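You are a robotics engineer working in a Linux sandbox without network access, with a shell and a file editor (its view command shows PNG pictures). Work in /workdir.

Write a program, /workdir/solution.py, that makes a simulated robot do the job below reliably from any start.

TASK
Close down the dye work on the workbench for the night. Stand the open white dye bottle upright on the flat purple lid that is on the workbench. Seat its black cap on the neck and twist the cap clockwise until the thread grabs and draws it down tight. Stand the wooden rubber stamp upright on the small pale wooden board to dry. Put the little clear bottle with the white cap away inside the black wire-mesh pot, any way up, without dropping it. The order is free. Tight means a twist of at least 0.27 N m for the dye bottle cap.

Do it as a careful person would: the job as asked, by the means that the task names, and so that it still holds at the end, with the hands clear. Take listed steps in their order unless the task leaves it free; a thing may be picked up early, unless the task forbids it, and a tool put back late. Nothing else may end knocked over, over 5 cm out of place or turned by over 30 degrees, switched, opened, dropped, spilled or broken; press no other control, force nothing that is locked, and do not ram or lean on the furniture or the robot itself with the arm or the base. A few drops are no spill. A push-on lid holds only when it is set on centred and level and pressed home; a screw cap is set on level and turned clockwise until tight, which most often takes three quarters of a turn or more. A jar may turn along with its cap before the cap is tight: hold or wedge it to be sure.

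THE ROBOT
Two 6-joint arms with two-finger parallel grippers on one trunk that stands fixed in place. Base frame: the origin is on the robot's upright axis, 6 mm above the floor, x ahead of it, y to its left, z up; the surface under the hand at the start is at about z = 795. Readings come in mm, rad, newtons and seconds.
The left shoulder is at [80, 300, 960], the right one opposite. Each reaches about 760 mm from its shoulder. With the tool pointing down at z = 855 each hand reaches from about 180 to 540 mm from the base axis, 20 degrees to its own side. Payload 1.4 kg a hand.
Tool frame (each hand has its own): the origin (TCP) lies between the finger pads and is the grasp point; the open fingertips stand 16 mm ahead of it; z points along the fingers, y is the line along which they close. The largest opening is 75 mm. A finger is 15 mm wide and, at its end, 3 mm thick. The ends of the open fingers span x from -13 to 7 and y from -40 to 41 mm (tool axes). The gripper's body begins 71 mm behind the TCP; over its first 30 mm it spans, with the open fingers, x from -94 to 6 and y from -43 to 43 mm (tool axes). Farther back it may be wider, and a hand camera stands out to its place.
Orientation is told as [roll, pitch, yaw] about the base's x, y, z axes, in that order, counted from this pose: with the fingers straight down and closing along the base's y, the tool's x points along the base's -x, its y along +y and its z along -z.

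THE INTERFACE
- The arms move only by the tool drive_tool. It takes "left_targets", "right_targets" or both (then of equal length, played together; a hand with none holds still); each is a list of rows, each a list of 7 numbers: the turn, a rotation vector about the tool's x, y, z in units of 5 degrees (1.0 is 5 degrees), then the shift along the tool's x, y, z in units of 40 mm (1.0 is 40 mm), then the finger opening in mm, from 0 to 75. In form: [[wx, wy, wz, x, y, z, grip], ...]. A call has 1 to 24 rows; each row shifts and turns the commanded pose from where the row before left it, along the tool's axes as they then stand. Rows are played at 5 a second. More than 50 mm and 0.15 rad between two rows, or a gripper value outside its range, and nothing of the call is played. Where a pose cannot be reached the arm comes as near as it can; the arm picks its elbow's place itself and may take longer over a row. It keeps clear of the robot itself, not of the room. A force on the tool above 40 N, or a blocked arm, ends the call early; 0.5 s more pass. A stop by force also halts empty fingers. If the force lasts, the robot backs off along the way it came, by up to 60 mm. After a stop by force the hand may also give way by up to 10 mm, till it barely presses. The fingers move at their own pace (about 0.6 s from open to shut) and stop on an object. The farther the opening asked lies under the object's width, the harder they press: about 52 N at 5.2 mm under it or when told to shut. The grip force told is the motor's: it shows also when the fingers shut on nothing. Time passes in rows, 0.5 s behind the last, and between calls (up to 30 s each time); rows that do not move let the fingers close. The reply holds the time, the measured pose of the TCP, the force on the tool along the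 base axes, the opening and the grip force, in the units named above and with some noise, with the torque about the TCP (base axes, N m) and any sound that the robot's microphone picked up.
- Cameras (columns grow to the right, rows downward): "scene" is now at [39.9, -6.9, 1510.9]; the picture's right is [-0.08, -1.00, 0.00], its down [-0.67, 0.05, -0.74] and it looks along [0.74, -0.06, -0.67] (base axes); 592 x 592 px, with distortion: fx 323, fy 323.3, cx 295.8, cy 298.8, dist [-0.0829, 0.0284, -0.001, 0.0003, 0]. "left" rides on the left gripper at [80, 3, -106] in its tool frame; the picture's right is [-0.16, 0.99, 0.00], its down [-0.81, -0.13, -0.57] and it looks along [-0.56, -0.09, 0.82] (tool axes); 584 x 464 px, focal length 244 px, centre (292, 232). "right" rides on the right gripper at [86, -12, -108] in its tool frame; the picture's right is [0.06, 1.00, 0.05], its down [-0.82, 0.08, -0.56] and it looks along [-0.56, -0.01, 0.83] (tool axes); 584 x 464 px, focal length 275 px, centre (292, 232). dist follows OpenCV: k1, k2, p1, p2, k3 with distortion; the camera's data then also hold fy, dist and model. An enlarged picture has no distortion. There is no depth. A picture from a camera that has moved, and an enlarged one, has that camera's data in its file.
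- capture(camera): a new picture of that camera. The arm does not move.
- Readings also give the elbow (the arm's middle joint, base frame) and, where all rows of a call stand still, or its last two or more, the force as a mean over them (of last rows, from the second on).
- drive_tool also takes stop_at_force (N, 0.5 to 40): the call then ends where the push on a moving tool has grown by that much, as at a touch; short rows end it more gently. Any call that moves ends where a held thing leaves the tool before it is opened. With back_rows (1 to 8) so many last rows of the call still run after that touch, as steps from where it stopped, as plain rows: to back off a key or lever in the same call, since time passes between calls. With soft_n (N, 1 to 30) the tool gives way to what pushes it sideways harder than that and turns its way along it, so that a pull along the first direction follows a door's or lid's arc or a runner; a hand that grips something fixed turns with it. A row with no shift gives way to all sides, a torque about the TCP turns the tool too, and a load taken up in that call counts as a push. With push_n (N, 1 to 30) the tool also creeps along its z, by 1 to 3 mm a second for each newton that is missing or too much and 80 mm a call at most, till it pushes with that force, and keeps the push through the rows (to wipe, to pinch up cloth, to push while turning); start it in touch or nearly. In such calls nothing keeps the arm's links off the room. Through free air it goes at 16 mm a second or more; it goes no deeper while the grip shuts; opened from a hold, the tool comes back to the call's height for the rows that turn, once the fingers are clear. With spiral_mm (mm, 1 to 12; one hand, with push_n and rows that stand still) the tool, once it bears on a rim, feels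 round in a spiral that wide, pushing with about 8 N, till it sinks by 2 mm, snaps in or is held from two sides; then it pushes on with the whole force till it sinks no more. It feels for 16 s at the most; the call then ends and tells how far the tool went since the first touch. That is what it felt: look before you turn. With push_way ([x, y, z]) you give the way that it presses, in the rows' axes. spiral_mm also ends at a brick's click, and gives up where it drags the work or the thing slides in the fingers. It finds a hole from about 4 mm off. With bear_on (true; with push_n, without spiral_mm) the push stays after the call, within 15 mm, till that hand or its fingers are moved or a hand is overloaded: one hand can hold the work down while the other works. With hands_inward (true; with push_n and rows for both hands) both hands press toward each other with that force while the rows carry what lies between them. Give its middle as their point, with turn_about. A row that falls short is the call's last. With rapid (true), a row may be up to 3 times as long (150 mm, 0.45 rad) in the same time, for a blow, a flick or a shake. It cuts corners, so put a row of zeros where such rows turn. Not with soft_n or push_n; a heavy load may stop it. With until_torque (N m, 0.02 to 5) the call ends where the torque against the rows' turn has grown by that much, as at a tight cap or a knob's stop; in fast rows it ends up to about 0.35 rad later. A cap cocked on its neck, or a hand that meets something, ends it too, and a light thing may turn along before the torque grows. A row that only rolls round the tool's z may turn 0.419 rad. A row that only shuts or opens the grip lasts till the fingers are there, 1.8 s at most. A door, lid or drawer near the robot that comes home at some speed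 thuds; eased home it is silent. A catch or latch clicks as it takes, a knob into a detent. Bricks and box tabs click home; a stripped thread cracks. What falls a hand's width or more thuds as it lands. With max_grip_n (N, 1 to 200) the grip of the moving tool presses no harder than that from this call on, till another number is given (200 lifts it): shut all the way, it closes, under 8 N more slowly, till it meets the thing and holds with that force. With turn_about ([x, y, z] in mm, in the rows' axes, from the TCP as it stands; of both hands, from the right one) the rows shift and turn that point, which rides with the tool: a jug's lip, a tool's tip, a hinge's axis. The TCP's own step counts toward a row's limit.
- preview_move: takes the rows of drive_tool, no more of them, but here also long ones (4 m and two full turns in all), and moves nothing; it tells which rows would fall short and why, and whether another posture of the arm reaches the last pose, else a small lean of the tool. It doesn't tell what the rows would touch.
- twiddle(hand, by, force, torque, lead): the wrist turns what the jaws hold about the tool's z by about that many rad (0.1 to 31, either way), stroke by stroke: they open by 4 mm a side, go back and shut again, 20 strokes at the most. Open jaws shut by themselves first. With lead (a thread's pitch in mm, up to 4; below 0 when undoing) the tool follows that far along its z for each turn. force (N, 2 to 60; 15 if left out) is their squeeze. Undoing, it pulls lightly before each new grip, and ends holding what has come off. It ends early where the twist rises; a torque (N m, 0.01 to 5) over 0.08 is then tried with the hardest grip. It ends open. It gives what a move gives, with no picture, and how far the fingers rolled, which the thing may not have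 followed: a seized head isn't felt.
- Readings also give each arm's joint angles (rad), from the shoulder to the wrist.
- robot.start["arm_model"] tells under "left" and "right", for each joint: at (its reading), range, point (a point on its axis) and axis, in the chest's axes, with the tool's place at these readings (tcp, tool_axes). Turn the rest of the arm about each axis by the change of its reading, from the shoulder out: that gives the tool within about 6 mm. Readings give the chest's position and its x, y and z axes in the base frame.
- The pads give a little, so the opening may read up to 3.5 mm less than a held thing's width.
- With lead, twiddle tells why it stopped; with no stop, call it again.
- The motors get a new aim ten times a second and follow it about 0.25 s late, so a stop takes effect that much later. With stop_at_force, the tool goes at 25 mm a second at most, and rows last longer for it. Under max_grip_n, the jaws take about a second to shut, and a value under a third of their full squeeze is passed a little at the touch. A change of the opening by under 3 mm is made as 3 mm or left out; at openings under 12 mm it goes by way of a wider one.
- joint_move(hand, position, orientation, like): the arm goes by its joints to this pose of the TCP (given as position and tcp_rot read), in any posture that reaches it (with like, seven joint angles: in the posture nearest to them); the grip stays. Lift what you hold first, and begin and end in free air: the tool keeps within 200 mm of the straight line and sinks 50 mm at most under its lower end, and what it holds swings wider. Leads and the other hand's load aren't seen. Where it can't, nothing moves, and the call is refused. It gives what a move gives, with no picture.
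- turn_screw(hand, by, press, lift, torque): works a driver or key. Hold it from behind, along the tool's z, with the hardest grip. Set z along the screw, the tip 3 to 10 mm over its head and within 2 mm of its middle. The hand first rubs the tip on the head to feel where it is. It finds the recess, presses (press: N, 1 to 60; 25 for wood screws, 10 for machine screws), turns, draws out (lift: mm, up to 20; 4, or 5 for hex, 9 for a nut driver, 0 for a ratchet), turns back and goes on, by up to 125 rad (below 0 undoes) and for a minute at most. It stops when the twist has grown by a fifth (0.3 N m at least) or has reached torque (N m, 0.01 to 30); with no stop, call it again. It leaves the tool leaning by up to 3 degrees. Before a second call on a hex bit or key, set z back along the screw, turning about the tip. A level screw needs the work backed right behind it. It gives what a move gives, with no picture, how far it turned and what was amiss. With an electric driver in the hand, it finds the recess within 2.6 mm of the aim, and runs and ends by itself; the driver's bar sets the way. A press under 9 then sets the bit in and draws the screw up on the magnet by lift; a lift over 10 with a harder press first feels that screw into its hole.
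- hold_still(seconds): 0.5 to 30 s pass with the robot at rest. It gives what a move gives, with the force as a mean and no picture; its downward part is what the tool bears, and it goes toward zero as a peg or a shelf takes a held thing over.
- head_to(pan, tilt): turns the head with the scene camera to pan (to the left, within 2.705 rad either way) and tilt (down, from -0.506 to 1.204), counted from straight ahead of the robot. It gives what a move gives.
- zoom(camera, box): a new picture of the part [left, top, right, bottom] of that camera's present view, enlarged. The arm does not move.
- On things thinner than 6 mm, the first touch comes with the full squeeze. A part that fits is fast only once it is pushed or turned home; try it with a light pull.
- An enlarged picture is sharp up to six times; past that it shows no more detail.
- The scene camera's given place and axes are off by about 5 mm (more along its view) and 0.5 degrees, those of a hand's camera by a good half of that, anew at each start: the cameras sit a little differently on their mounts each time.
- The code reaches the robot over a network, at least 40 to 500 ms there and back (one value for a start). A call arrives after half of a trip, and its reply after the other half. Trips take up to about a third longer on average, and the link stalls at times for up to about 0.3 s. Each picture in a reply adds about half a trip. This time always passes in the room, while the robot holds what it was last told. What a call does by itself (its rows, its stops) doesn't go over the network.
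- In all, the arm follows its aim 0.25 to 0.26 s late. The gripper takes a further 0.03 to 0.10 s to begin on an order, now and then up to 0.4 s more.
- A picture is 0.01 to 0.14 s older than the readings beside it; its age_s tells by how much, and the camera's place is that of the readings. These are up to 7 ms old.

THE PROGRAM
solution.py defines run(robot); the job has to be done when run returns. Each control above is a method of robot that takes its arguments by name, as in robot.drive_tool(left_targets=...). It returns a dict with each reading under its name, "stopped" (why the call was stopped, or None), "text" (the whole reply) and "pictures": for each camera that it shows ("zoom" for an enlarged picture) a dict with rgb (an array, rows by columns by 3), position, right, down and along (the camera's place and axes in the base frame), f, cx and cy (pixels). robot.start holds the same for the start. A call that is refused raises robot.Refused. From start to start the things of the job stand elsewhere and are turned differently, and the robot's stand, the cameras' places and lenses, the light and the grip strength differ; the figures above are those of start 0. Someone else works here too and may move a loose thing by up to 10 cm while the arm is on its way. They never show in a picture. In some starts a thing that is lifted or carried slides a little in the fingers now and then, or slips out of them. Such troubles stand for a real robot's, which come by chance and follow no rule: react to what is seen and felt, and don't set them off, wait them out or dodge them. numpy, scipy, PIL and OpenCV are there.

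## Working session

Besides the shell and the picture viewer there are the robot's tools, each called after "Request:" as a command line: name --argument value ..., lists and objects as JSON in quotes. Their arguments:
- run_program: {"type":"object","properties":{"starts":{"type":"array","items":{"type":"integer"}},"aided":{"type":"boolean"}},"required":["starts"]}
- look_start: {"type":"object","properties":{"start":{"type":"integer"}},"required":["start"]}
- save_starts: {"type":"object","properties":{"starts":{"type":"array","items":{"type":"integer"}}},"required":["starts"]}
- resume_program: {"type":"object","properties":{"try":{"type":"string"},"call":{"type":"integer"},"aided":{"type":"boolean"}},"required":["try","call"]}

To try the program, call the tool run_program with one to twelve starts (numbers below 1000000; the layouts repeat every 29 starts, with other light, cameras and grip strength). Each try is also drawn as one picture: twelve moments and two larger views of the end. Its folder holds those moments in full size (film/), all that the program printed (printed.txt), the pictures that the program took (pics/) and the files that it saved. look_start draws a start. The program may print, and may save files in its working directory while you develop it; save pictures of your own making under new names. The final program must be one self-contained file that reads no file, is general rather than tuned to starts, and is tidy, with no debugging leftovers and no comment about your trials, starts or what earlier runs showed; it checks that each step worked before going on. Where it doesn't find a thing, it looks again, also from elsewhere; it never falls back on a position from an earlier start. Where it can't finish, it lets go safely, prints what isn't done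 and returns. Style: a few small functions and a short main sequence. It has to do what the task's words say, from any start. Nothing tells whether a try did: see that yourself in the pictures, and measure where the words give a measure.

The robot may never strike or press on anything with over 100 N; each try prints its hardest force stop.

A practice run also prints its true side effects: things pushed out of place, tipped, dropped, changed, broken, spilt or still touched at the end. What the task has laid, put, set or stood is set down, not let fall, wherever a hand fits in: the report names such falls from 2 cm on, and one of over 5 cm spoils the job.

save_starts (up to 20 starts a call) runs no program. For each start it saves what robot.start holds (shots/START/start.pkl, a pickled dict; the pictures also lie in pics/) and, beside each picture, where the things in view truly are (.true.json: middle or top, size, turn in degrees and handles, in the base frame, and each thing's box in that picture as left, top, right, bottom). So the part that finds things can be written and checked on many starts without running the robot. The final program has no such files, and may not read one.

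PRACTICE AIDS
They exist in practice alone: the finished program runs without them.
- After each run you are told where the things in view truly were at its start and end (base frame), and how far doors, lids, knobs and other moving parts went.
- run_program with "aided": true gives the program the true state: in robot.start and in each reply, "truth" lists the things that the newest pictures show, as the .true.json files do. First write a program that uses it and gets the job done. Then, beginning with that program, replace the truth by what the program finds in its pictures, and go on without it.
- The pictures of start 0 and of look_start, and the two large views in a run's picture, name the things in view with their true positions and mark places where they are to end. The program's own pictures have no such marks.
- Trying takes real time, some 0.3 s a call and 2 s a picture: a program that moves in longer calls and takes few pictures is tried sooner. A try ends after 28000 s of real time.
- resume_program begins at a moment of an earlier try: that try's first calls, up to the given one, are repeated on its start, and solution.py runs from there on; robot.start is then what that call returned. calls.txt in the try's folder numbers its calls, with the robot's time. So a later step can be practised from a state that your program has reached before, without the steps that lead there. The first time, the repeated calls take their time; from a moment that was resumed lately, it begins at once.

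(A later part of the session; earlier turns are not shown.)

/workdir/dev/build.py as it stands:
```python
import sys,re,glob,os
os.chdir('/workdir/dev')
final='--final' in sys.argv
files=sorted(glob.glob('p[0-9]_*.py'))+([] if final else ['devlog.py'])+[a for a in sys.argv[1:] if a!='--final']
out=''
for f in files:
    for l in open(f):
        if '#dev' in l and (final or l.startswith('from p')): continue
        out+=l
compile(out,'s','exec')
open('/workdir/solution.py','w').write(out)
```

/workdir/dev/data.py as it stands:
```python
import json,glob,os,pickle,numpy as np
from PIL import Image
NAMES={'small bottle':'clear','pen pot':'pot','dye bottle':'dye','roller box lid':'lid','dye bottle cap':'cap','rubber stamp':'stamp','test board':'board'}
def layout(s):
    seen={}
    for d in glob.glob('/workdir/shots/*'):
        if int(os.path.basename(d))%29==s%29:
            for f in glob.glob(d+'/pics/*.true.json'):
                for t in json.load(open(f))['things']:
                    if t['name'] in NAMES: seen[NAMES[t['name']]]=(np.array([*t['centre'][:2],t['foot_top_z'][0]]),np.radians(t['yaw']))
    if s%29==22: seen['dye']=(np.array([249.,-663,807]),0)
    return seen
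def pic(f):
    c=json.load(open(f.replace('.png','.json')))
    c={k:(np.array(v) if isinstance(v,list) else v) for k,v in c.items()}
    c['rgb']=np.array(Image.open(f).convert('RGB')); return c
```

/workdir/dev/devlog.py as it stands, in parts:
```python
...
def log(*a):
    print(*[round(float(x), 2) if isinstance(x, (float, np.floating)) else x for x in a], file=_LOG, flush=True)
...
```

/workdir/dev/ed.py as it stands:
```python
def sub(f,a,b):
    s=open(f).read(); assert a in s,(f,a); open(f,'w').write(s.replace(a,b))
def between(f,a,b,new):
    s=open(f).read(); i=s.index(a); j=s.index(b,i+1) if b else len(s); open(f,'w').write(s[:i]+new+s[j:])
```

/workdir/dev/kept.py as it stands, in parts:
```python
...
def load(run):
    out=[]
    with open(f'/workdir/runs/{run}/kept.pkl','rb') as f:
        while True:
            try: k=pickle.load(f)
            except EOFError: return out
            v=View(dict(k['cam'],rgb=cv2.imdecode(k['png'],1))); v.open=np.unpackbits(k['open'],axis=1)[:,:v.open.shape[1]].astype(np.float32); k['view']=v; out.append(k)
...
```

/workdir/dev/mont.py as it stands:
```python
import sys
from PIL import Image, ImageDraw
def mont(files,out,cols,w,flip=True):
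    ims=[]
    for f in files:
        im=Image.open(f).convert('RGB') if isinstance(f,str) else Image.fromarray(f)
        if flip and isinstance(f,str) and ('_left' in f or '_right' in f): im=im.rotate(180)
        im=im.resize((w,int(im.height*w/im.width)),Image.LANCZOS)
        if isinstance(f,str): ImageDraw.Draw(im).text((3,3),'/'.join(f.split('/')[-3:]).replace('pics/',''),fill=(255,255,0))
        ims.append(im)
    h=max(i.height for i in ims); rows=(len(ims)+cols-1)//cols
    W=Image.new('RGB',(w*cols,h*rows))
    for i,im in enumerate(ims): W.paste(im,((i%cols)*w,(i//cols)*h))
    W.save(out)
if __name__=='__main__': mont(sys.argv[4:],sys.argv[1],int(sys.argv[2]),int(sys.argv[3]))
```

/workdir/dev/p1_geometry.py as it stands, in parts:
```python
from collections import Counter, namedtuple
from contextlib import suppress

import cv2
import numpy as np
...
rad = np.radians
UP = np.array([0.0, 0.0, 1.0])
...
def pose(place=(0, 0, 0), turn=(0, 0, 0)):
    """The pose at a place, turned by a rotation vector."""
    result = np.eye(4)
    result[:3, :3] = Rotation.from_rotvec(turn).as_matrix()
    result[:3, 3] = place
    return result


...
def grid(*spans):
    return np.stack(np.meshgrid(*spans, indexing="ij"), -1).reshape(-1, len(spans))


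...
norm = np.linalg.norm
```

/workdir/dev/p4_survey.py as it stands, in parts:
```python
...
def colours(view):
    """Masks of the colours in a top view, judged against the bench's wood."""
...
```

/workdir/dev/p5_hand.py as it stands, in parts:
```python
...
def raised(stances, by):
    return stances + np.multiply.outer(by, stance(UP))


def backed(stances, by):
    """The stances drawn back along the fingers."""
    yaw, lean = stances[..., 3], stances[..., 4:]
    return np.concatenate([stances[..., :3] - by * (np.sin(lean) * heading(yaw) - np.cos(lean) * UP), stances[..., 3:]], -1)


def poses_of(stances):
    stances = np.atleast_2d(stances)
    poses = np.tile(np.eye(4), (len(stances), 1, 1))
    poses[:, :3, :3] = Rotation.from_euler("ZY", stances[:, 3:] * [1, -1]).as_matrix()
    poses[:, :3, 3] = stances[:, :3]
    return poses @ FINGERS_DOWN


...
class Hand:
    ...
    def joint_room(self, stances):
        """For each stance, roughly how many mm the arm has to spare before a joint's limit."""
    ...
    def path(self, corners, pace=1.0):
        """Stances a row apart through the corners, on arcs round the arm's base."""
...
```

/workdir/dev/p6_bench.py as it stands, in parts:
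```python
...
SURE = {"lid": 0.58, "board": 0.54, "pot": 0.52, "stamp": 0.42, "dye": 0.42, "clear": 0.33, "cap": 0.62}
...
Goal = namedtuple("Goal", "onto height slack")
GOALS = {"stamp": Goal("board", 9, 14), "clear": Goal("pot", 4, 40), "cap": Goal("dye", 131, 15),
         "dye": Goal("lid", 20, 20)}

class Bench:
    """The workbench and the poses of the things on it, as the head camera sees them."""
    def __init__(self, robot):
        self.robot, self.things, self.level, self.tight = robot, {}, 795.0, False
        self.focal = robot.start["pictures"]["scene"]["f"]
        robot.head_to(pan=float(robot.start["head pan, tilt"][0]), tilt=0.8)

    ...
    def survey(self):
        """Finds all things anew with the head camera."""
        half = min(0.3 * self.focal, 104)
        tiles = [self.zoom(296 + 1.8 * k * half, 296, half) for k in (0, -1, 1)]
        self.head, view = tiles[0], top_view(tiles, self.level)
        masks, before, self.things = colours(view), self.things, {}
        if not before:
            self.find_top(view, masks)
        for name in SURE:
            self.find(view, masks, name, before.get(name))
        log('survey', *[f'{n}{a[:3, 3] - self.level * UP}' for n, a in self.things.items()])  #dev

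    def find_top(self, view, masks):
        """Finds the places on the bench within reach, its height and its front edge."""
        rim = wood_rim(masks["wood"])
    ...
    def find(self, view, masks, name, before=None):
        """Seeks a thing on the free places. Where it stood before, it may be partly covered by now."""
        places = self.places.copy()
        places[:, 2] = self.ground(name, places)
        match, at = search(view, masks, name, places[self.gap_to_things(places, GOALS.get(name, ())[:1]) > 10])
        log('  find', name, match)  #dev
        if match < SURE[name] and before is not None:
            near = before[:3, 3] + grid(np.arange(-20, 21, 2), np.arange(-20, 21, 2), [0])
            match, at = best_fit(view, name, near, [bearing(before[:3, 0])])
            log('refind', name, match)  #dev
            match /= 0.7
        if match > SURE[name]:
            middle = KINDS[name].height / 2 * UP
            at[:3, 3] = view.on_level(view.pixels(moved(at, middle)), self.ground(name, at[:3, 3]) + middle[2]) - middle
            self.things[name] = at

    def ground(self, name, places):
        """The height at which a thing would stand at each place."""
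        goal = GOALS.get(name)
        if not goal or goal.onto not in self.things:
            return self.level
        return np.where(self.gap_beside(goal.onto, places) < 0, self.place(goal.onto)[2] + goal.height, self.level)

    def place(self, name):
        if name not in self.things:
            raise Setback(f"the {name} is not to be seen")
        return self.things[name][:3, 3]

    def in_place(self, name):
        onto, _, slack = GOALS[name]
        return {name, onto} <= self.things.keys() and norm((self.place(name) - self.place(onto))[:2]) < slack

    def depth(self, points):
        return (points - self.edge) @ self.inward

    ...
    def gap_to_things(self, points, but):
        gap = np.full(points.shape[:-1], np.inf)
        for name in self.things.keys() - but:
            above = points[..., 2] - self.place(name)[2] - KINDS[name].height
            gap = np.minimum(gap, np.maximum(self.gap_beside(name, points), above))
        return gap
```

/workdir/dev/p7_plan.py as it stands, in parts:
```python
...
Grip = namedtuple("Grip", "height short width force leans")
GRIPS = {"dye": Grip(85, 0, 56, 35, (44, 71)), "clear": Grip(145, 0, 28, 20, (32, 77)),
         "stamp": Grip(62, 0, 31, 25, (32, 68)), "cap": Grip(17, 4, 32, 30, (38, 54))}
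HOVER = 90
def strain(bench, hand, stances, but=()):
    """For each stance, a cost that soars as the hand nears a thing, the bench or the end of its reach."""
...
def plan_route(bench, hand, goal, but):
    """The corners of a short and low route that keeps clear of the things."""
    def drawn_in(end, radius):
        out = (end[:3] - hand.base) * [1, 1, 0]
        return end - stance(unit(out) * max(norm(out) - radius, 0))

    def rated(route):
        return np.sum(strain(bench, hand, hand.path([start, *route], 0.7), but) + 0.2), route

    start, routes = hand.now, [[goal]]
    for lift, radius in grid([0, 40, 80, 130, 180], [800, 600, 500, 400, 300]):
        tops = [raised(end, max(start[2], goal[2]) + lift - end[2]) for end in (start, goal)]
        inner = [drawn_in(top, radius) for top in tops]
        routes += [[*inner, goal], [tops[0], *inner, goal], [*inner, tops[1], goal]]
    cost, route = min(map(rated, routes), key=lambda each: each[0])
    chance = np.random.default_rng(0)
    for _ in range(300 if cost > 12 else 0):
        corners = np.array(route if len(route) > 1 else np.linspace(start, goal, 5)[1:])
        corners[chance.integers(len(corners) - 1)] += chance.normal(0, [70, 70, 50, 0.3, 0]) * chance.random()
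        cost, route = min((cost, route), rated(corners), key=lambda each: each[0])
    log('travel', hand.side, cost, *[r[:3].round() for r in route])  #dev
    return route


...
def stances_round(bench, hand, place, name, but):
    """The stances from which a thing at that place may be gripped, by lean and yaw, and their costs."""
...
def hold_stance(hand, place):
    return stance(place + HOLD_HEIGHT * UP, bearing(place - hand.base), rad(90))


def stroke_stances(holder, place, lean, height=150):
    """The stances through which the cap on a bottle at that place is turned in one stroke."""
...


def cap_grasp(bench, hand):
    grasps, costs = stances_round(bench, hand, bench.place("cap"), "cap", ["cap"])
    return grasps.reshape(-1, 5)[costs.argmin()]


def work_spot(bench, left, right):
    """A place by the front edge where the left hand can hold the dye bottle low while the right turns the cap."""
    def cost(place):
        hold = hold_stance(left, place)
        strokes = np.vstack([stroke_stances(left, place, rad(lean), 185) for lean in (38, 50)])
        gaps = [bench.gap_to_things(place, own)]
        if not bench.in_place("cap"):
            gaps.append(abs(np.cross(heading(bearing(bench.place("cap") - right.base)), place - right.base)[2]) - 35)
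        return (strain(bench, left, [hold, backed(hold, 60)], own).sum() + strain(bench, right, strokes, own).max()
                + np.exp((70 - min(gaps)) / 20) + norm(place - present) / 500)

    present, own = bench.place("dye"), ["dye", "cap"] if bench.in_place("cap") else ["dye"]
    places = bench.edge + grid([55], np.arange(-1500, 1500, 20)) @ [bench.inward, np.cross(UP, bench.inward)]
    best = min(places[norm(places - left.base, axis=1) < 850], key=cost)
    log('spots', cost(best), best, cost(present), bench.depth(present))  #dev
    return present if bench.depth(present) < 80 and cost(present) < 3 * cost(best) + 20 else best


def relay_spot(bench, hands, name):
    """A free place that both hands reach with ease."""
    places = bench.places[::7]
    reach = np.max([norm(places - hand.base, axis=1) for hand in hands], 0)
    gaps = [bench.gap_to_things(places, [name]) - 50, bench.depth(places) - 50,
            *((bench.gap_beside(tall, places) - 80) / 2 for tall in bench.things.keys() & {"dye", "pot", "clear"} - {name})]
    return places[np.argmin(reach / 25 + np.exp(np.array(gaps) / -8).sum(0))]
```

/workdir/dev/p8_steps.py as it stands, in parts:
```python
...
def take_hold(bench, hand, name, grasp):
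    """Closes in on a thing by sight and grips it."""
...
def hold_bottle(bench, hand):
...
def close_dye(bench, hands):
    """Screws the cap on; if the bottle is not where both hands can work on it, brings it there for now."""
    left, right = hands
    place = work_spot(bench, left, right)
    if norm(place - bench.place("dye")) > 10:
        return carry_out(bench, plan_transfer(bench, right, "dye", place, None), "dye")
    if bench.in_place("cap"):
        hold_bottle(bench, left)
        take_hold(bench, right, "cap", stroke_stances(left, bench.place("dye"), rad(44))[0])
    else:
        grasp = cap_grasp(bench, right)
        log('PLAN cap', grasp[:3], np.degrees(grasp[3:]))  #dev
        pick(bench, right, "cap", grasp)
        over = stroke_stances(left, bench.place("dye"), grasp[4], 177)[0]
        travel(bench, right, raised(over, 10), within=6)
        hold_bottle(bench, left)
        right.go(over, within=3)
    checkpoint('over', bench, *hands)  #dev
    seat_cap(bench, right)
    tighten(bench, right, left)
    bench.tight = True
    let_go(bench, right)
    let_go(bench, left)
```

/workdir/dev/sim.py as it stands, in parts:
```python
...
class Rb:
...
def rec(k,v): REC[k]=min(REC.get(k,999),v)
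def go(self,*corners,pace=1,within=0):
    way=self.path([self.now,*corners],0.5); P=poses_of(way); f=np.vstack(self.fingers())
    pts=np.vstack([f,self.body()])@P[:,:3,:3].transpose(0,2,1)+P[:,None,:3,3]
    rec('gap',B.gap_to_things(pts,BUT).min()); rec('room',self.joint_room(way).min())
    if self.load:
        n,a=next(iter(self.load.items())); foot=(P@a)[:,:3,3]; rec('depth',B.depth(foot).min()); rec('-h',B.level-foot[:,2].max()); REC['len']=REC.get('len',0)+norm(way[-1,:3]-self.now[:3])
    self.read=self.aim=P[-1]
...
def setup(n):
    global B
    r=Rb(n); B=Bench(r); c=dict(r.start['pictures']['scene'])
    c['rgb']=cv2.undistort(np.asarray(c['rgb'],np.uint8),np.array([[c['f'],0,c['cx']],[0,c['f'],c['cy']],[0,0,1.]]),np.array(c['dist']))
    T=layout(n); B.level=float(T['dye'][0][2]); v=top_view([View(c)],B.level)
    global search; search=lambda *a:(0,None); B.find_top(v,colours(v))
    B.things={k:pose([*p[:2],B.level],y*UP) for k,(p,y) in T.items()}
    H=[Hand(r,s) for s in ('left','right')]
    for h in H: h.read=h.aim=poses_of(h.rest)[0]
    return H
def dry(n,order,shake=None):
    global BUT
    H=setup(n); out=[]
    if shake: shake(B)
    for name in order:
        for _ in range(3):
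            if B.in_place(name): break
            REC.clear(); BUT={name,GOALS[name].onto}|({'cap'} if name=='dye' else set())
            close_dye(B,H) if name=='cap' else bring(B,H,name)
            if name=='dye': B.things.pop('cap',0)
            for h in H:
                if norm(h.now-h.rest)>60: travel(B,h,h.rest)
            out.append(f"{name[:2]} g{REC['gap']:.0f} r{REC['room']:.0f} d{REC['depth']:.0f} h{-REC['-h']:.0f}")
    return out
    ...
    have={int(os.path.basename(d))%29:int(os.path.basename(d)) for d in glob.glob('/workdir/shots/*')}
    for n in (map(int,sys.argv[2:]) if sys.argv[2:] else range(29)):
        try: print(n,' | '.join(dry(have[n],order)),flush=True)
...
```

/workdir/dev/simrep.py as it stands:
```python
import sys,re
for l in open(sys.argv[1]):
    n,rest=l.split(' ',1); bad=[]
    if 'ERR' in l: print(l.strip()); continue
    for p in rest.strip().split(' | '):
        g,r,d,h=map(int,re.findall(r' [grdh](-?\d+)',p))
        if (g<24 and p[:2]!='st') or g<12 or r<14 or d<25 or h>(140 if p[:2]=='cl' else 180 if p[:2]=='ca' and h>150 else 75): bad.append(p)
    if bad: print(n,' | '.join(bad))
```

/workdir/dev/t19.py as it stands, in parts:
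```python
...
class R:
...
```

```bash
cd /workdir/dev; grep -h "^level" ../runs/021*/log.txt; python3 - <<'E'
from dbg import *
for s in (3,4,7):
    seen={}
    for f in glob.glob(f'/workdir/shots/{s}/pics/*.true.json'):
        for t in json.load(open(f))['things']: seen[t['name']]=t
    print(s,[(n,t['centre'],t.get('yaw')) for n,t in seen.items() if any(w in n for w in ('strap','bench','belt','rack','post','stand'))])
E
```

```text
level 794.95 [ 469.  -693.3  795. ] [99.8 -6.6  0. ]
level 801.33 [ 497.4 -676.4  801.3] [100.   -3.1   0. ]
level 801.96 [ 480.5 -619.4  802. ] [100.   -0.2   0. ]
level 804.3 [ 509.7 -555.2  804.3] [99.9  3.8 -0. ]
level 793.73 [ 556.2 -573.3  793.7] [99.6  8.8 -0. ]
level 802.2 [ 546.1 -587.1  802.2] [99.9  3.9 -0. ]
3 []
4 []
7 []
```

```bash
cd /workdir/dev; cat > mkcache.py <<'E'
from t19 import *
import t19
t19.OUT=[]
C=pickle.load(open('cache.pkl','rb')) if os.path.exists('cache.pkl') else {}
for d in sorted(glob.glob('/workdir/runs/*'),reverse=True):
    run=os.path.basename(d); n=int(run.split('start')[1])%29
    if n in C or int(run[:3])<7: continue
    try:
        r=R(run); b=Bench(r); b.survey()
    except Exception as e: continue
    if len(b.things)==7: C[n]={k:getattr(b,k) for k in ('things','level','places','edge','inward')}
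pickle.dump(C,open('cache.pkl','wb')); print(sorted(C))
E
python3 mkcache.py; python3 - <<'E'
from ed import *
between('sim.py',"    r=Rb(n); B=Bench(r)","    H=[Hand","    r=Rb(n); B=Bench(r); B.__dict__.update(pickle.load(open('cache.pkl','rb'))[n%29])\n")
sub('sim.py','else range(29))',"else sorted(pickle.load(open('cache.pkl','rb'))))")
E
export OMP_NUM_THREADS=1; (time python3 sim.py stamp,clear,cap,dye > /tmp/o1.txt) 2>&1 | grep -v "^$\|user\|sys" | tail -5 & python3 sim.py stamp,cap,dye,clear 2>/dev/null > /tmp/o2.txt; wait; python3 simrep.py /tmp/o1.txt; echo; python3 simrep.py /tmp/o2.txt
```

```text
[0, 1, 2, 3, 4, 7, 8, 10, 13, 15, 25]
real	0m53.578s
0 st g53 r23 d87 h84 | cl g34 r61 d-8 h169 | ca g20 r35 d10 h210 | dy g65 r64 d-71 h144
1 st g32 r14 d85 h84 | cl g39 r66 d3 h75 | cl g39 r25 d-4 h209 | ca g19 r13 d55 h210 | dy g132 r48 d-129 h174
2 st g73 r20 d98 h84 | cl g45 r35 d-6 h115 | cl g45 r66 d-82 h169 | ca g27 r12 d33 h210 | dy g40 r13 d-195 h242
3 st g46 r28 d129 h84 | cl g57 r25 d3 h115 | cl g57 r56 d2 h169 | ca g26 r17 d55 h115 | ca g32 r12 d42 h210 | dy g42 r22 d-124 h148
4 st g62 r21 d80 h84 | cl g42 r29 d-4 h75 | cl g42 r54 d-3 h169 | ca g29 r22 d55 h115 | ca g9 r14 d9 h257 | dy g81 r60 d-172 h227
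7 st g37 r27 d117 h84 | cl g41 r31 d-22 h115 | cl g41 r29 d-12 h169 | ca g40 r25 d13 h210 | dy g51 r23 d-140 h190
8 cl g31 r26 d-56 h165 | cl g31 r18 d53 h169 | ca g23 r14 d55 h75 | ca g33 r-1 d-73 h226 | dy g77 r66 d-116 h132
10 st g48 r6 d64 h44 | cl g49 r61 d-19 h169 | ca g4 r16 d-3 h106 | ca g24 r15 d55 h210 | dy g25 r24 d-153 h159
13 st g36 r55 d18 h84 | cl g35 r33 d-9 h209 | ca g58 r29 d53 h210 | dy g52 r66 d-77 h150
15 st g32 r27 d170 h84 | cl g41 r48 d-12 h75 | cl g21 r21 d58 h209 | ca g40 r8 d55 h210 | dy g81 r34 d-95 h189
25 st g17 r8 d17 h106 | cl g16 r19 d-9 h227 | ca g9 r66 d55 h75 | ca g12 r29 d55 h210 | dy g49 r28 d-169 h224

0 st g53 r23 d87 h84 | ca g20 r35 d10 h210 | dy g65 r64 d-71 h144 | cl g42 r29 d-13 h209
1 st g32 r14 d85 h84 | ca g26 r13 d55 h210 | dy g132 r48 d-119 h188 | cl g42 r66 d-2 h75 | cl g42 r56 d-2 h169
2 st g73 r20 d98 h84 | ca g27 r12 d33 h210 | dy g40 r13 d-182 h243 | cl g47 r35 d-7 h115 | cl g47 r55 d-1 h169
3 st g46 r28 d129 h84 | ca g32 r12 d42 h210 | dy g42 r22 d-36 h122 | cl g59 r25 d3 h115 | cl g59 r56 d2 h169
4 st g62 r21 d80 h84 | ca g35 r25 d55 h115 | ca g9 r14 d32 h212 | dy g81 r60 d-159 h262 | cl g42 r29 d-4 h75 | cl g42 r54 d-3 h169
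7 st g37 r27 d117 h84 | ca g41 r25 d13 h210 | dy g51 r23 d-134 h241 | cl g43 r31 d-23 h215 | cl g43 r29 d-11 h169
8 ca g29 r11 d55 h75 | ca g33 r-1 d-73 h226 | dy g77 r66 d-124 h132 | cl g41 r26 d-63 h115 | cl g51 r18 d61 h169
10 st g48 r6 d64 h44 | ca g18 r20 d55 h116 | ca g24 r15 d55 h210 | dy g25 r24 d-129 h163 | cl g55 r61 d-19 h169
13 st g36 r55 d18 h84 | ca g56 r29 d53 h210 | dy g52 r66 d-77 h150 | cl g35 r33 d-9 h209
15 st g32 r27 d170 h84 | ca g40 r8 d55 h210 | dy g81 r34 d-145 h191 | cl g41 r48 d-95 h165 | cl g41 r22 d58 h169
25 st g17 r8 d17 h106 | ca g9 r66 d55 h75 | ca g12 r29 d55 h210 | dy g49 r28 d-169 h224 | cl g16 r19 d3 h254
```

```bash
cd /workdir/dev; python3 - <<'E'
from ed import *
sub('p6_bench.py','''        self.robot, self.things, self.level, self.tight = robot, {}, 795.0, False
''','''        self.robot, self.things, self.level = robot, {}, 795.0
        self.capped = self.tight = False
''')
sub('p6_bench.py','''        log('survey',''','''        self.capped = self.tight or self.in_place("cap")
        if self.capped:
            self.things.pop("cap", None)
        log('survey', self.capped,''')
sub('p7_plan.py','''        gaps = [bench.gap_to_things(place, own)]
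        if not bench.in_place("cap"):''','''        gaps = [bench.gap_to_things(place, own)]
        if not bench.capped:''')
sub('p7_plan.py','''["dye", "cap"] if bench.in_place("cap") else ["dye"]''','''["dye"]''')
sub('p8_steps.py','''    if bench.in_place("cap"):
        hold_bottle(bench, left)
''','''    if bench.capped:
        hold_bottle(bench, left)
        bench.things["cap"] = pose(bench.place("dye") + GOALS["cap"].height * UP)
''')
sub('p7_plan.py','''        return np.sum(strain(bench, hand, hand.path([start, *route], 0.7), but) + 0.2), route
''','''        way = hand.path([start, *route], 0.7)
        costs = strain(bench, hand, way, but) + 0.2
        for at in hand.load.values():
            feet = (poses_of(way) @ at)[:, :3, 3]
            costs += (feet[:, 2] - bench.level) / 50 + np.clip(35 - bench.depth(feet), 0, 60) / 10
        return costs.sum(), route
''')
sub('p7_plan.py','''"""The corners of a short and low route that keeps clear of the things."""''','''"""The corners of a short route that keeps clear of the things, and a load low over the bench."""''')
sub('sim.py',"            if B.in_place(name): break\n","            if B.tight if name=='cap' else B.in_place(name): break\n")
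sub('sim.py',"            if name=='dye': B.things.pop('cap',0)\n","")
sub('sim.py',"            out.append(","            if B.tight: B.capped=True; B.things.pop('cap',0)\n            out.append(")
sub('sim.py',"    rec('gap',","    if V and (B.gap_to_things(pts,BUT).min()<20 or self.joint_room(way).min()<10): print('  ',self.side,list(self.load),way[-1,:3],np.degrees(way[-1,3:]),{n:int(B.gap_to_things(pts,B.things.keys()-{n}).min()) for n in B.things if B.gap_to_things(pts,B.things.keys()-{n}).min()<20},int(self.joint_room(way).min()))\n    rec('gap',")
sub('sim.py',"REC={}","REC={}; V=os.environ.get('V')")
E
export OMP_NUM_THREADS=1; (time python3 sim.py stamp,clear,cap,dye > /tmp/o1.txt) 2>&1 | grep -v "^$\|user\|sys" | tail -5 & python3 sim.py stamp,cap,dye,clear 2>/dev/null > /tmp/o2.txt; wait; python3 simrep.py /tmp/o1.txt; echo; python3 simrep.py /tmp/o2.txt
```

```text
real	1m11.449s
0 cl g21 r61 d44 h130 | ca g20 r31 d55 h170
1 cl g30 r60 d40 h149 | ca g19 r14 d55 h183
2 cl g34 r66 d35 h147 | ca g27 r12 d55 h187
3 ca g32 r12 d55 h185
4 ca g9 r14 d45 h184
8 ca g23 r14 d55 h62 | ca g33 r-1 d34 h182
10 st g48 r6 d64 h44 | ca g4 r17 d35 h58 | ca g24 r15 d44 h182
15 cl g21 r21 d58 h133 | ca g40 r8 d39 h175
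25 st g17 r8 d37 h51 | cl g16 r19 d58 h129 | ca g9 r66 d55 h54 | ca g12 r19 d53 h186

0 ca g20 r31 d55 h170 | cl g24 r52 d-5 h129
1 ca g26 r14 d55 h183
2 ca g27 r12 d55 h185
3 ca g32 r12 d55 h185
4 ca g9 r14 d45 h184
7 cl g25 r31 d21 h66
8 ca g29 r11 d55 h61 | ca g33 r-1 d34 h182 | cl g29 r26 d24 h67
10 st g48 r6 d64 h44 | ca g18 r21 d55 h65 | ca g24 r15 d44 h182
13 cl g22 r33 d89 h129
15 ca g40 r8 d39 h175 | cl g24 r48 d9 h71
25 st g17 r8 d37 h51 | ca g9 r66 d55 h54 | ca g12 r19 d53 h186 | cl g16 r19 d55 h131
```

```bash
cd /workdir/dev; V=1 python3 sim.py stamp,cap,dye,clear 4 8 10 25 | cut -c1-150; python3 - <<'E'
import pickle,numpy as np
C=pickle.load(open('cache.pkl','rb'))
for n in (8,25): print(n,{k:a[:2,3].round().tolist() for k,a in C[n]['things'].items()},C[n]['edge'].round(),C[n]['inward'].round(2))
E
```

```text
   right [] [ 639. -131.  854.] [42. 44.] {'pot': 11} 44
   right [] [ 662. -110.  821.] [42. 44.] {'pot': 9, 'cap': 15, 'dye': 18} 23
   right ['cap'] [ 662. -110.  836.] [42. 44.] {'pot': 9} 21
   right ['cap'] [ 662. -110.  851.] [42. 44.] {'pot': 9} 18
   right ['cap'] [ 614. -135.  914.] [43. 44.] {'pot': 10} 25
4 st g62 r21 d80 h44 | ca g35 r25 d55 h69 | ca g9 r14 d45 h184 | dy g80 r27 d55 h60 | cl g41 r29 d35 h43 | cl g42 r64 d34 h136
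   right ['cap'] [ 585. -230.  989.] [63. 38.] {} 0
   right ['cap'] [ 585. -230.  979.] [63. 38.] {'dye': 18} 4
8 st g38 r24 d159 h44 | ca g29 r11 d55 h61 | ca g33 r-1 d34 h182 | dy g69 r27 d55 h55 | cl g29 r26 d24 h67 | cl g51 r18 d61 h129
   left ['stamp'] [725.  16. 901.] [-23.  65.] {} 5
   left ['stamp'] [725.  16. 896.] [-23.  65.] {} 6
   left ['stamp'] [725.  16. 866.] [-23.  65.] {'board': 4} 8
   right [] [ 620. -418.  912.] [26. 44.] {'pot': 18, 'dye': 11} 40
   right [] [ 648. -405.  880.] [26. 44.] {'pot': 19, 'dye': 1} 29
10 st g48 r6 d64 h44 | ca g18 r21 d55 h65 | ca g24 r15 d44 h182 | dy g56 r50 d55 h55 | cl g55 r28 d61 h48 | cl g37 r63 d35 h129
   left ['stamp'] [643.  47. 894.] [31. 65.] {'clear': 16} 8
   left ['stamp'] [643.  47. 889.] [31. 65.] {'clear': 16} 8
   left ['stamp'] [643.  47. 859.] [31. 65.] {'board': 4, 'clear': 16} 11
   right ['dye'] [ 536. -208.  908.] [11. 56.] {'lid': 18} 182
   right ['dye'] [ 536. -208.  873.] [11. 56.] {'lid': 8} 208
   left [] [ 498. -168.  826.] [-47.  90.] {'lid': 11} 65
   left [] [ 536. -208.  826.] [-47.  90.] {'lid': 11, 'dye': 9} 70
   left [] [ 474. -142.  826.] [-47.  90.] {'lid': 11, 'dye': 9} 40
   right ['clear'] [651. 117. 948.] [35. 74.] {'board': 17, 'stamp': 15} 21
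   right ['clear'] [651. 117. 963.] [35. 74.] {'stamp': 15} 18
   right ['clear'] [ 575.  132. 1034.] [36. 74.] {'stamp': 16} 24
25 st g17 r8 d37 h51 | ca g9 r66 d55 h54 | ca g12 r19 d53 h186 | dy g109 r66 d55 h55 | cl g16 r19 d55 h131
8 {'lid': [638.0, 16.0], 'board': [709.0, 149.0], 'pot': [730.0, -253.0], 'stamp': [673.0, 243.0], 'dye': [749.0, -126.0], 'clear': [730.0, 338.0], 'cap': [632.0, -119.0]} [ 545. -588.  802.] [ 1.    0.04 -0.  ]
25 {'lid': [574.0, -127.0], 'board': [643.0, 47.0], 'pot': [577.0, -499.0], 'stamp': [650.0, 216.0], 'dye': [560.0, -360.0], 'clear': [651.0, 117.0], 'cap': [627.0, -268.0]} [ 444. -682.  788.] [ 1.   -0.08  0.  ]
```

```bash
cd /workdir/dev; python3 - <<'E'
from ed import *
between('p7_plan.py','def cap_grasp','def relay_spot','''def plan_capping(bench, left, right, place):
    """The cost of capping the dye bottle at that place, and the best stance to take the cap."""
    bench = copy(bench)
    bench.things = dict(bench.things, dye=pose(place))
    strokes = np.array([stroke_stances(left, place, lean) for lean in rad(np.arange(*GRIPS["cap"].leans, 3))])
    grasps, costs = (strokes[:, :1], 0) if bench.capped else stances_round(bench, right, bench.place("cap"), "cap", ["cap"])
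    costs = costs + np.array([[strain(bench, right, raised(stroke, 35), ["dye"]).max()] for stroke in strokes])
    hold = hold_stance(left, place)
    costs += strain(bench, left, [hold, backed(hold, 60)], ["dye"]).sum()
    costs += np.exp((62 - bench.gap_to_things(place, ["dye"])) / 6) + np.exp((52 - bench.depth(place)) / 8)
    return costs.min(), grasps.reshape(-1, 5)[costs.argmin()]


def work_spot(bench, left, right):
    """A place by the front edge where the left hand can hold the dye bottle low while the right turns the cap."""
    def cost(place):
        return plan_capping(bench, left, right, place)[0] + norm(place - present) / 500

    present = bench.place("dye")
    places = bench.edge + grid([42, 56], np.arange(-1500, 1500, 20)) @ [bench.inward, np.cross(UP, bench.inward)]
    best = min(places[np.argsort(np.abs(norm(places - left.base, axis=1) - 690))[:30]], key=cost)
    log('spots', cost(best), best, cost(present), bench.depth(present))  #dev
    return present if bench.depth(present) < 80 and cost(present) < 3 * cost(best) + 20 else best


''')
sub('p1_geometry.py','from contextlib import suppress\n','from contextlib import suppress\nfrom copy import copy\n')
sub('p8_steps.py','''        take_hold(bench, right, "cap", stroke_stances(left, bench.place("dye"), rad(44))[0])
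    else:
        grasp = cap_grasp(bench, right)
        log('PLAN cap', grasp[:3], np.degrees(grasp[3:]))  #dev
''','''        take_hold(bench, right, "cap", grasp)
    else:
''')
sub('p8_steps.py','''    if bench.capped:
        hold_bottle''','''    _, grasp = plan_capping(bench, left, right, bench.place("dye"))
    log('PLAN cap', _, grasp[:3], np.degrees(grasp[3:]))  #dev
    if bench.capped:
        hold_bottle''')
sub('p6_bench.py','''GOALS = {"stamp": Goal("board", 9, 14), "clear": Goal("pot", 4, 40), "cap": Goal("dye", 131, 15),
         "dye": Goal("lid", 20, 20)}''','''GOALS = {"stamp": Goal("board", 9, 14), "cap": Goal("dye", 131, 15), "dye": Goal("lid", 20, 20),
         "clear": Goal("pot", 4, 40)}''')
sub('p7_plan.py','"stamp": Grip(62, 0, 31, 25, (32, 68))','"stamp": Grip(62, 0, 31, 25, (32, 72))')
E
export OMP_NUM_THREADS=1; python3 sim.py stamp,cap,dye,clear 0 1 2 3 4 7 > /tmp/o1.txt & python3 sim.py stamp,cap,dye,clear 8 10 13 15 25 > /tmp/o2.txt; wait; cat /tmp/o2.txt >> /tmp/o1.txt; python3 simrep.py /tmp/o1.txt
```

```text
0 ca g20 r33 d42 h170 | cl g24 r52 d-5 h129
1 ca g21 r66 d42 h35 | ca g20 r15 d42 h172
2 ca g27 r14 d56 h200
3 ca g32 r12 d56 h184
4 ca g35 r11 d42 h173
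7 cl g25 r31 d21 h66
8 ca g29 r11 d42 h61 | ca g28 r9 d42 h170 | cl g29 r26 d24 h67
10 ca g18 r21 d51 h61 | ca g29 r14 d35 h187
13 cl g22 r33 d89 h129
15 ca g40 r8 d35 h175 | cl g24 r48 d9 h71
25 ca g12 r23 d42 h187 | cl g16 r19 d55 h131
```

```bash
cd /workdir/dev; python3 - <<'E'
from ed import *
sub('p6_bench.py','''        for name in SURE:
            self.find(view, masks, name, before.get(name))
        self.capped = self.tight or self.in_place("cap")
        if self.capped:
            self.things.pop("cap", None)
''','''        for name in self.missing():
            self.find(view, masks, name, before.get(name))
''')
sub('p6_bench.py','''        masks, before, self.things = colours(view), self.things, {}
''','''        masks, before = colours(view), self.things
        self.things, self.capped = {}, self.tight
''')
sub('p6_bench.py','''            self.things[name] = at

''','''            self.things[name] = at
        if self.in_place("cap"):
            self.capped = True
            del self.things["cap"]

    def missing(self):
        return [name for name in SURE if name not in self.things and not (name == "cap" and self.capped)]

''')
sub('p8_steps.py','''    for name in SURE:
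        if name not in bench.things:
            view = hand.view()
            bench.find(view, colours(view), name)
''','''    for name in bench.missing():
        view = hand.view()
        bench.find(view, colours(view), name)
''')
E
python3 build.py job.py
```

```text
(no output)
```

Request:
run_program --starts '[34,35,37,38,39,40,41,54]' --aided true

```text
start 34: the program ran to its end; ended at 554 s after 357 calls; force stops 0; side effects: none; picture: runs/023_start34/film.png
truly, at the start (base frame, mm): small bottle middle [617.0, 277.0, 871.0], turned 43.0 degrees; pen pot middle [654.0, -355.0, 846.0], turned -110.0 degrees; dye bottle middle [695.0, -210.0, 868.0], turned -125.0 degrees; roller box lid middle [668.0, -90.0, 807.0], turned -80.0 degrees; rubber stamp middle [556.0, 191.0, 836.0], turned -40.0 degrees; test board middle [635.0, 65.0, 801.0], turned 139.0 degrees; dye bottle cap middle [589.0, -210.0, 804.0], turned -14.0 degrees; bottle cap middle [617.0, 277.0, 942.0], turned 43.0 degrees
truly, at the end (base frame, mm): small bottle middle [649.0, -354.0, 875.0], turned -24.0 degrees; pen pot middle [654.0, -355.0, 846.0], turned -110.0 degrees; dye bottle middle [670.0, -89.0, 888.0], turned -102.0 degrees; roller box lid middle [668.0, -90.0, 807.0], turned -80.0 degrees; rubber stamp middle [641.0, 67.0, 845.0], turned -123.0 degrees; test board middle [635.0, 65.0, 801.0], turned 139.0 degrees; dye bottle cap middle [670.0, -89.0, 954.0], turned 124.0 degrees
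truly, parts that move: roller box flap turns from 0 (shut) to 115 (open) degrees: -0 at the start, -0 to -0 on the way, -0 at the end; dye roller turns from 0 (shut) to 360 (open) degrees: -0 at the start, -0 to -0 on the way, -0 at the end; peg jaw turns from 0 (shut) to 27 (open) degrees: -0 at the start, -0 to -0 on the way, -0 at the end; peg jaw turns from 0 (shut) to 27 (open) degrees: -0 at the start, -0 to -0 on the way, -0 at the end; desk fan vanes turns from 0 (shut) to 180 (open) degrees: 0 at the start, 0 to 0 on the way, 0 at the end

start 35: the program ran to its end; ended at 546 s after 284 calls; force stops 0; side effects: none; picture: runs/023_start35/film.png
truly, at the start (base frame, mm): small bottle middle [692.0, 28.0, 871.0], turned 44.0 degrees; pen pot middle [636.0, -482.0, 846.0], turned 152.0 degrees; dye bottle middle [579.0, -301.0, 868.0], turned 90.0 degrees; roller box lid middle [568.0, -112.0, 807.0], turned 150.0 degrees; rubber stamp middle [621.0, 199.0, 836.0], turned -96.0 degrees; test board middle [575.0, 92.0, 801.0], turned 164.0 degrees; dye bottle cap middle [634.0, -257.0, 804.0], turned -32.0 degrees; bottle cap middle [692.0, 28.0, 942.0], turned 44.0 degrees; 19 mm leather strap middle [748.0, -80.0, 798.0], its own corners [[721.0, -208.0, 798.0], [728.0, -520.0, 798.0], [805.0, 356.0, 798.0], [743.0, 38.0, 798.0]], 100% lying open
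truly, at the end (base frame, mm): small bottle middle [643.0, -476.0, 875.0], turned 23.0 degrees; pen pot middle [636.0, -482.0, 846.0], turned 152.0 degrees; dye bottle middle [568.0, -113.0, 888.0], turned 112.0 degrees; roller box lid middle [568.0, -112.0, 807.0], turned 150.0 degrees; rubber stamp middle [575.0, 91.0, 845.0], turned -108.0 degrees; test board middle [575.0, 92.0, 801.0], turned 164.0 degrees; dye bottle cap middle [568.0, -113.0, 954.0], turned 71.0 degrees
truly, parts that move: peg jaw turns from 0 (shut) to 27 (open) degrees: -0 at the start, -0 to -0 on the way, -0 at the end; peg jaw turns from 0 (shut) to 27 (open) degrees: -0 at the start, -0 to -0 on the way, -0 at the end; roller box flap turns from 0 (shut) to 115 (open) degrees: -0 at the start, -0 to -0 on the way, -0 at the end; peg jaw turns from 0 (shut) to 27 (open) degrees: -0 at the start, -0 to -0 on the way, -0 at the end; dye roller turns from 0 (shut) to 360 (open) degrees: -0 at the start, -0 to -0 on the way, -0 at the end; desk fan vanes turns from 0 (shut) to 180 (open) degrees: 0 at the start, 0 to 0 on the way, 0 at the end; desk fan speed dial turns from 0 (shut) to 120 (open) degrees: 0 at the start, 0 to 0 on the way, 0 at the end

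start 37: the program ran to its end; ended at 567 s after 330 calls; force stops 0; side effects: none; picture: runs/023_start37/film.png
truly, at the start (base frame, mm): small bottle middle [730.0, 344.0, 872.0], turned 48.0 degrees; pen pot middle [724.0, -246.0, 847.0], turned -54.0 degrees; dye bottle middle [743.0, -120.0, 869.0], turned -67.0 degrees; roller box lid middle [634.0, 22.0, 808.0], turned -18.0 degrees; rubber stamp middle [671.0, 249.0, 837.0], turned 94.0 degrees; test board middle [705.0, 154.0, 802.0], turned -102.0 degrees; dye bottle cap middle [627.0, -113.0, 805.0], turned 42.0 degrees; bottle cap middle [730.0, 344.0, 943.0], turned 48.0 degrees
truly, at the end (base frame, mm): small bottle middle [726.0, -247.0, 876.0], turned -3.0 degrees; pen pot middle [724.0, -246.0, 847.0], turned -54.0 degrees; dye bottle middle [635.0, 19.0, 889.0], turned -44.0 degrees; roller box lid middle [634.0, 22.0, 808.0], turned -18.0 degrees; rubber stamp middle [705.0, 154.0, 846.0], turned 20.0 degrees; test board middle [705.0, 154.0, 802.0], turned -102.0 degrees; dye bottle cap middle [635.0, 19.0, 955.0], turned -125.0 degrees
truly, parts that move: roller box flap turns from 0 (shut) to 115 (open) degrees: -0 at the start, -0 to -0 on the way, -0 at the end; dye roller turns from 0 (shut) to 360 (open) degrees: -0 at the start, -0 to -0 on the way, -0 at the end; peg jaw turns from 0 (shut) to 27 (open) degrees: -0 at the start, -0 to -0 on the way, -0 at the end; desk fan vanes turns from 0 (shut) to 180 (open) degrees: 0 at the start, 0 to 0 on the way, 0 at the end

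start 38: the program ran to its end; ended at 643 s after 406 calls; force stops 0; side effects: pen pot was pushed out of place; small bottle/cap was dropped, not set down; picture: runs/023_start38/film.png
truly, at the start (base frame, mm): small bottle middle [675.0, 311.0, 883.0], turned -102.0 degrees; pen pot middle [540.0, -257.0, 858.0], turned -128.0 degrees; dye bottle middle [718.0, -259.0, 880.0], turned 12.0 degrees; roller box lid middle [659.0, 30.0, 819.0], turned -81.0 degrees; rubber stamp middle [542.0, 248.0, 848.0], turned -43.0 degrees; test board middle [684.0, 196.0, 813.0], turned 48.0 degrees; bottle cap middle [675.0, 311.0, 954.0], turned -102.0 degrees; dye bottle cap middle [673.0, -147.0, 816.0], turned 61.0 degrees; 19 mm leather strap middle [771.0, 77.0, 810.0], its own corners [[759.0, -53.0, 810.0], [801.0, -362.0, 810.0], [778.0, 518.0, 810.0], [753.0, 194.0, 810.0]], 100% lying open
truly, at the end (base frame, mm): small bottle middle [692.0, -446.0, 832.0], turned -142.0 degrees; pen pot middle [743.0, -331.0, 858.0], turned -158.0 degrees; dye bottle middle [661.0, 32.0, 900.0], turned 3.0 degrees; roller box lid middle [659.0, 30.0, 819.0], turned -81.0 degrees; rubber stamp middle [688.0, 198.0, 857.0], turned -41.0 degrees; test board middle [684.0, 196.0, 813.0], turned 48.0 degrees; dye bottle cap middle [661.0, 32.0, 966.0], turned 167.0 degrees
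truly, parts that move: dye roller turns from 0 (shut) to 360 (open) degrees: -0 at the start, -0 to -0 on the way, -0 at the end; roller box flap turns from 0 (shut) to 115 (open) degrees: -0 at the start, -0 to -0 on the way, -0 at the end; desk fan speed dial turns from 0 (shut) to 120 (open) degrees: 0 at the start, 0 to 0 on the way, 0 at the end; peg jaw turns from 0 (shut) to 27 (open) degrees: -0 at the start, -0 to -0 on the way, -0 at the end; desk fan vanes turns from 0 (shut) to 180 (open) degrees: 0 at the start, 0 to 0 on the way, 0 at the end
Setback: the left arm was stopped: out of reach
Setback: the right arm was stopped: out of reach
Setback: the clear is no longer where it was
Setback: the clear is no longer where it was
Setback: the clear is not to be seen
Setback: the clear is not to be seen
Setback: the clear is not to be seen
Setback: the clear is no longer where it was
Not done: the clear on the pot

start 39: the program ran to its end; ended at 580 s after 378 calls; force stops 0; side effects: none; picture: runs/023_start39/film.png
truly, at the start (base frame, mm): small bottle middle [729.0, 222.0, 868.0], turned -78.0 degrees; pen pot middle [541.0, -408.0, 843.0], turned 61.0 degrees; dye bottle middle [642.0, -400.0, 865.0], turned -173.0 degrees; roller box lid middle [662.0, -113.0, 804.0], turned -100.0 degrees; rubber stamp middle [582.0, 177.0, 833.0], turned -79.0 degrees; test board middle [715.0, 20.0, 798.0], turned 172.0 degrees; dye bottle cap middle [580.0, -224.0, 801.0], turned 0.0 degrees; bottle cap middle [729.0, 222.0, 939.0], turned -78.0 degrees
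truly, at the end (base frame, mm): small bottle middle [547.0, -409.0, 872.0], turned -145.0 degrees; pen pot middle [541.0, -408.0, 843.0], turned 61.0 degrees; dye bottle middle [662.0, -114.0, 885.0], turned 179.0 degrees; roller box lid middle [662.0, -113.0, 804.0], turned -100.0 degrees; rubber stamp middle [719.0, 22.0, 842.0], turned -95.0 degrees; test board middle [715.0, 20.0, 798.0], turned 172.0 degrees; dye bottle cap middle [662.0, -114.0, 951.0], turned 128.0 degrees; bottle cap middle [547.0, -409.0, 943.0], turned -145.0 degrees
truly, parts that move: dye roller turns from 0 (shut) to 360 (open) degrees: -0 at the start, -0 to -0 on the way, -0 at the end; roller box flap turns from 0 (shut) to 115 (open) degrees: -0 at the start, -0 to -0 on the way, -0 at the end; peg jaw turns from 0 (shut) to 27 (open) degrees: -0 at the start, -0 to -0 on the way, -0 at the end; peg jaw turns from 0 (shut) to 27 (open) degrees: -0 at the start, -0 to -0 on the way, -0 at the end; peg jaw turns from 0 (shut) to 27 (open) degrees: -0 at the start, -0 to -0 on the way, -0 at the end

start 40: the program ran to its end; ended at 575 s after 322 calls; force stops 0; side effects: none; picture: runs/023_start40/film.png
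truly, at the start (base frame, mm): small bottle middle [658.0, 191.0, 872.0], turned 65.0 degrees; pen pot middle [499.0, -435.0, 847.0], turned -104.0 degrees; dye bottle middle [673.0, -378.0, 869.0], turned 143.0 degrees; roller box lid middle [568.0, -139.0, 808.0], turned 1.0 degrees; rubber stamp middle [549.0, 206.0, 837.0], turned 106.0 degrees; test board middle [636.0, -21.0, 802.0], turned -93.0 degrees; dye bottle cap middle [664.0, -245.0, 805.0], turned 54.0 degrees; bottle cap middle [658.0, 191.0, 943.0], turned 65.0 degrees; 19 mm leather strap middle [765.0, -83.0, 799.0], its own corners [[741.0, -212.0, 799.0], [752.0, -523.0, 799.0], [817.0, 354.0, 799.0], [759.0, 34.0, 799.0]], 100% lying open
truly, at the end (base frame, mm): small bottle middle [499.0, -435.0, 876.0], turned -5.0 degrees; pen pot middle [499.0, -435.0, 847.0], turned -104.0 degrees; dye bottle middle [568.0, -138.0, 889.0], turned 175.0 degrees; roller box lid middle [568.0, -139.0, 808.0], turned 1.0 degrees; rubber stamp middle [639.0, -25.0, 846.0], turned 146.0 degrees; test board middle [636.0, -21.0, 802.0], turned -93.0 degrees; dye bottle cap middle [568.0, -138.0, 955.0], turned -179.0 degrees; bottle cap middle [499.0, -435.0, 947.0], turned -5.0 degrees
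truly, parts that move: peg jaw turns from 0 (shut) to 27 (open) degrees: -0 at the start, -0 to -0 on the way, -0 at the end; peg jaw turns from 0 (shut) to 27 (open) degrees: -0 at the start, -0 to -0 on the way, -0 at the end; peg jaw turns from 0 (shut) to 27 (open) degrees: -0 at the start, -0 to -0 on the way, -0 at the end; roller box flap turns from 0 (shut) to 115 (open) degrees: -0 at the start, -0 to -0 on the way, -0 at the end; dye roller turns from 0 (shut) to 360 (open) degrees: -0 at the start, -0 to -0 on the way, -0 at the end
Setback: the stamp is no longer where it was

start 41: the program ran to its end; ended at 565 s after 332 calls; force stops 0; side effects: none; picture: runs/023_start41/film.png
truly, at the start (base frame, mm): small bottle middle [643.0, 322.0, 866.0], turned 111.0 degrees; pen pot middle [651.0, -260.0, 840.0], turned 148.0 degrees; dye bottle middle [616.0, -150.0, 862.0], turned -50.0 degrees; roller box lid middle [670.0, 46.0, 801.0], turned 6.0 degrees; rubber stamp middle [523.0, 297.0, 830.0], turned 30.0 degrees; test board middle [657.0, 167.0, 796.0], turned -120.0 degrees; bottle cap middle [643.0, 322.0, 937.0], turned 111.0 degrees; dye bottle cap middle [568.0, -53.0, 799.0], turned 22.0 degrees; 19 mm leather strap middle [750.0, 105.0, 792.0], its own corners [[748.0, -26.0, 792.0], [812.0, -331.0, 792.0], [726.0, 544.0, 792.0], [724.0, 219.0, 792.0]], 100% lying open; 19 mm leather strap middle [779.0, 122.0, 792.0], its own corners [[779.0, -34.0, 792.0], [840.0, -313.0, 792.0], [754.0, 562.0, 792.0], [735.0, 560.0, 792.0]], 100% lying open; 19 mm leather strap middle [808.0, 140.0, 792.0], its own corners [[809.0, -42.0, 792.0], [868.0, -295.0, 792.0], [781.0, 580.0, 792.0], [762.0, 578.0, 792.0]],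 100% lying open
truly, at the end (base frame, mm): small bottle middle [649.0, -259.0, 870.0], turned 46.0 degrees; pen pot middle [651.0, -260.0, 840.0], turned 148.0 degrees; dye bottle middle [670.0, 42.0, 882.0], turned -17.0 degrees; roller box lid middle [670.0, 46.0, 801.0], turned 6.0 degrees; rubber stamp middle [661.0, 170.0, 839.0], turned -13.0 degrees; test board middle [657.0, 167.0, 796.0], turned -120.0 degrees; dye bottle cap middle [670.0, 42.0, 949.0], turned -167.0 degrees; bottle cap middle [649.0, -259.0, 941.0], turned 46.0 degrees
truly, parts that move: roller box flap turns from 0 (shut) to 115 (open) degrees: -0 at the start, -0 to -0 on the way, -0 at the end; dye roller turns from 0 (shut) to 360 (open) degrees: -0 at the start, -0 to -0 on the way, -0 at the end; desk fan vanes turns from 0 (shut) to 180 (open) degrees: 0 at the start, 0 to 0 on the way, 0 at the end

start 54: the program ran to its end; ended at 606 s after 370 calls; force stops 0; side effects: none; picture: runs/023_start54/film.png
truly, at the start (base frame, mm): small bottle middle [650.0, 118.0, 869.0], turned -101.0 degrees; pen pot middle [577.0, -500.0, 844.0], turned 8.0 degrees; dye bottle middle [559.0, -360.0, 866.0], turned -1.0 degrees; roller box lid middle [572.0, -128.0, 805.0], turned 170.0 degrees; rubber stamp middle [647.0, 216.0, 834.0], turned 33.0 degrees; test board middle [641.0, 47.0, 799.0], turned 88.0 degrees; dye bottle cap middle [626.0, -268.0, 802.0], turned 15.0 degrees; bottle cap middle [650.0, 118.0, 940.0], turned -101.0 degrees
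truly, at the end (base frame, mm): small bottle middle [576.0, -495.0, 873.0], turned -159.0 degrees; pen pot middle [577.0, -500.0, 844.0], turned 8.0 degrees; dye bottle middle [573.0, -131.0, 886.0], turned 26.0 degrees; roller box lid middle [572.0, -128.0, 805.0], turned 170.0 degrees; rubber stamp middle [639.0, 42.0, 843.0], turned 85.0 degrees; test board middle [641.0, 47.0, 799.0], turned 88.0 degrees; dye bottle cap middle [573.0, -131.0, 952.0], turned 122.0 degrees
truly, parts that move: peg jaw turns from 0 (shut) to 27 (open) degrees: -0 at the start, -0 to -0 on the way, -0 at the end; peg jaw turns from 0 (shut) to 27 (open) degrees: -0 at the start, -0 to -0 on the way, -0 at the end; roller box flap turns from 0 (shut) to 115 (open) degrees: -0 at the start, -0 to -0 on the way, -0 at the end; peg jaw turns from 0 (shut) to 27 (open) degrees: -0 at the start, -0 to -0 on the way, -0 at the end; dye roller turns from 0 (shut) to 360 (open) degrees: -0 at the start, -0 to -0 on the way, -0 at the end; desk fan vanes turns from 0 (shut) to 180 (open) degrees: 0 at the start, 0 to 0 on the way, 0 at the end
```

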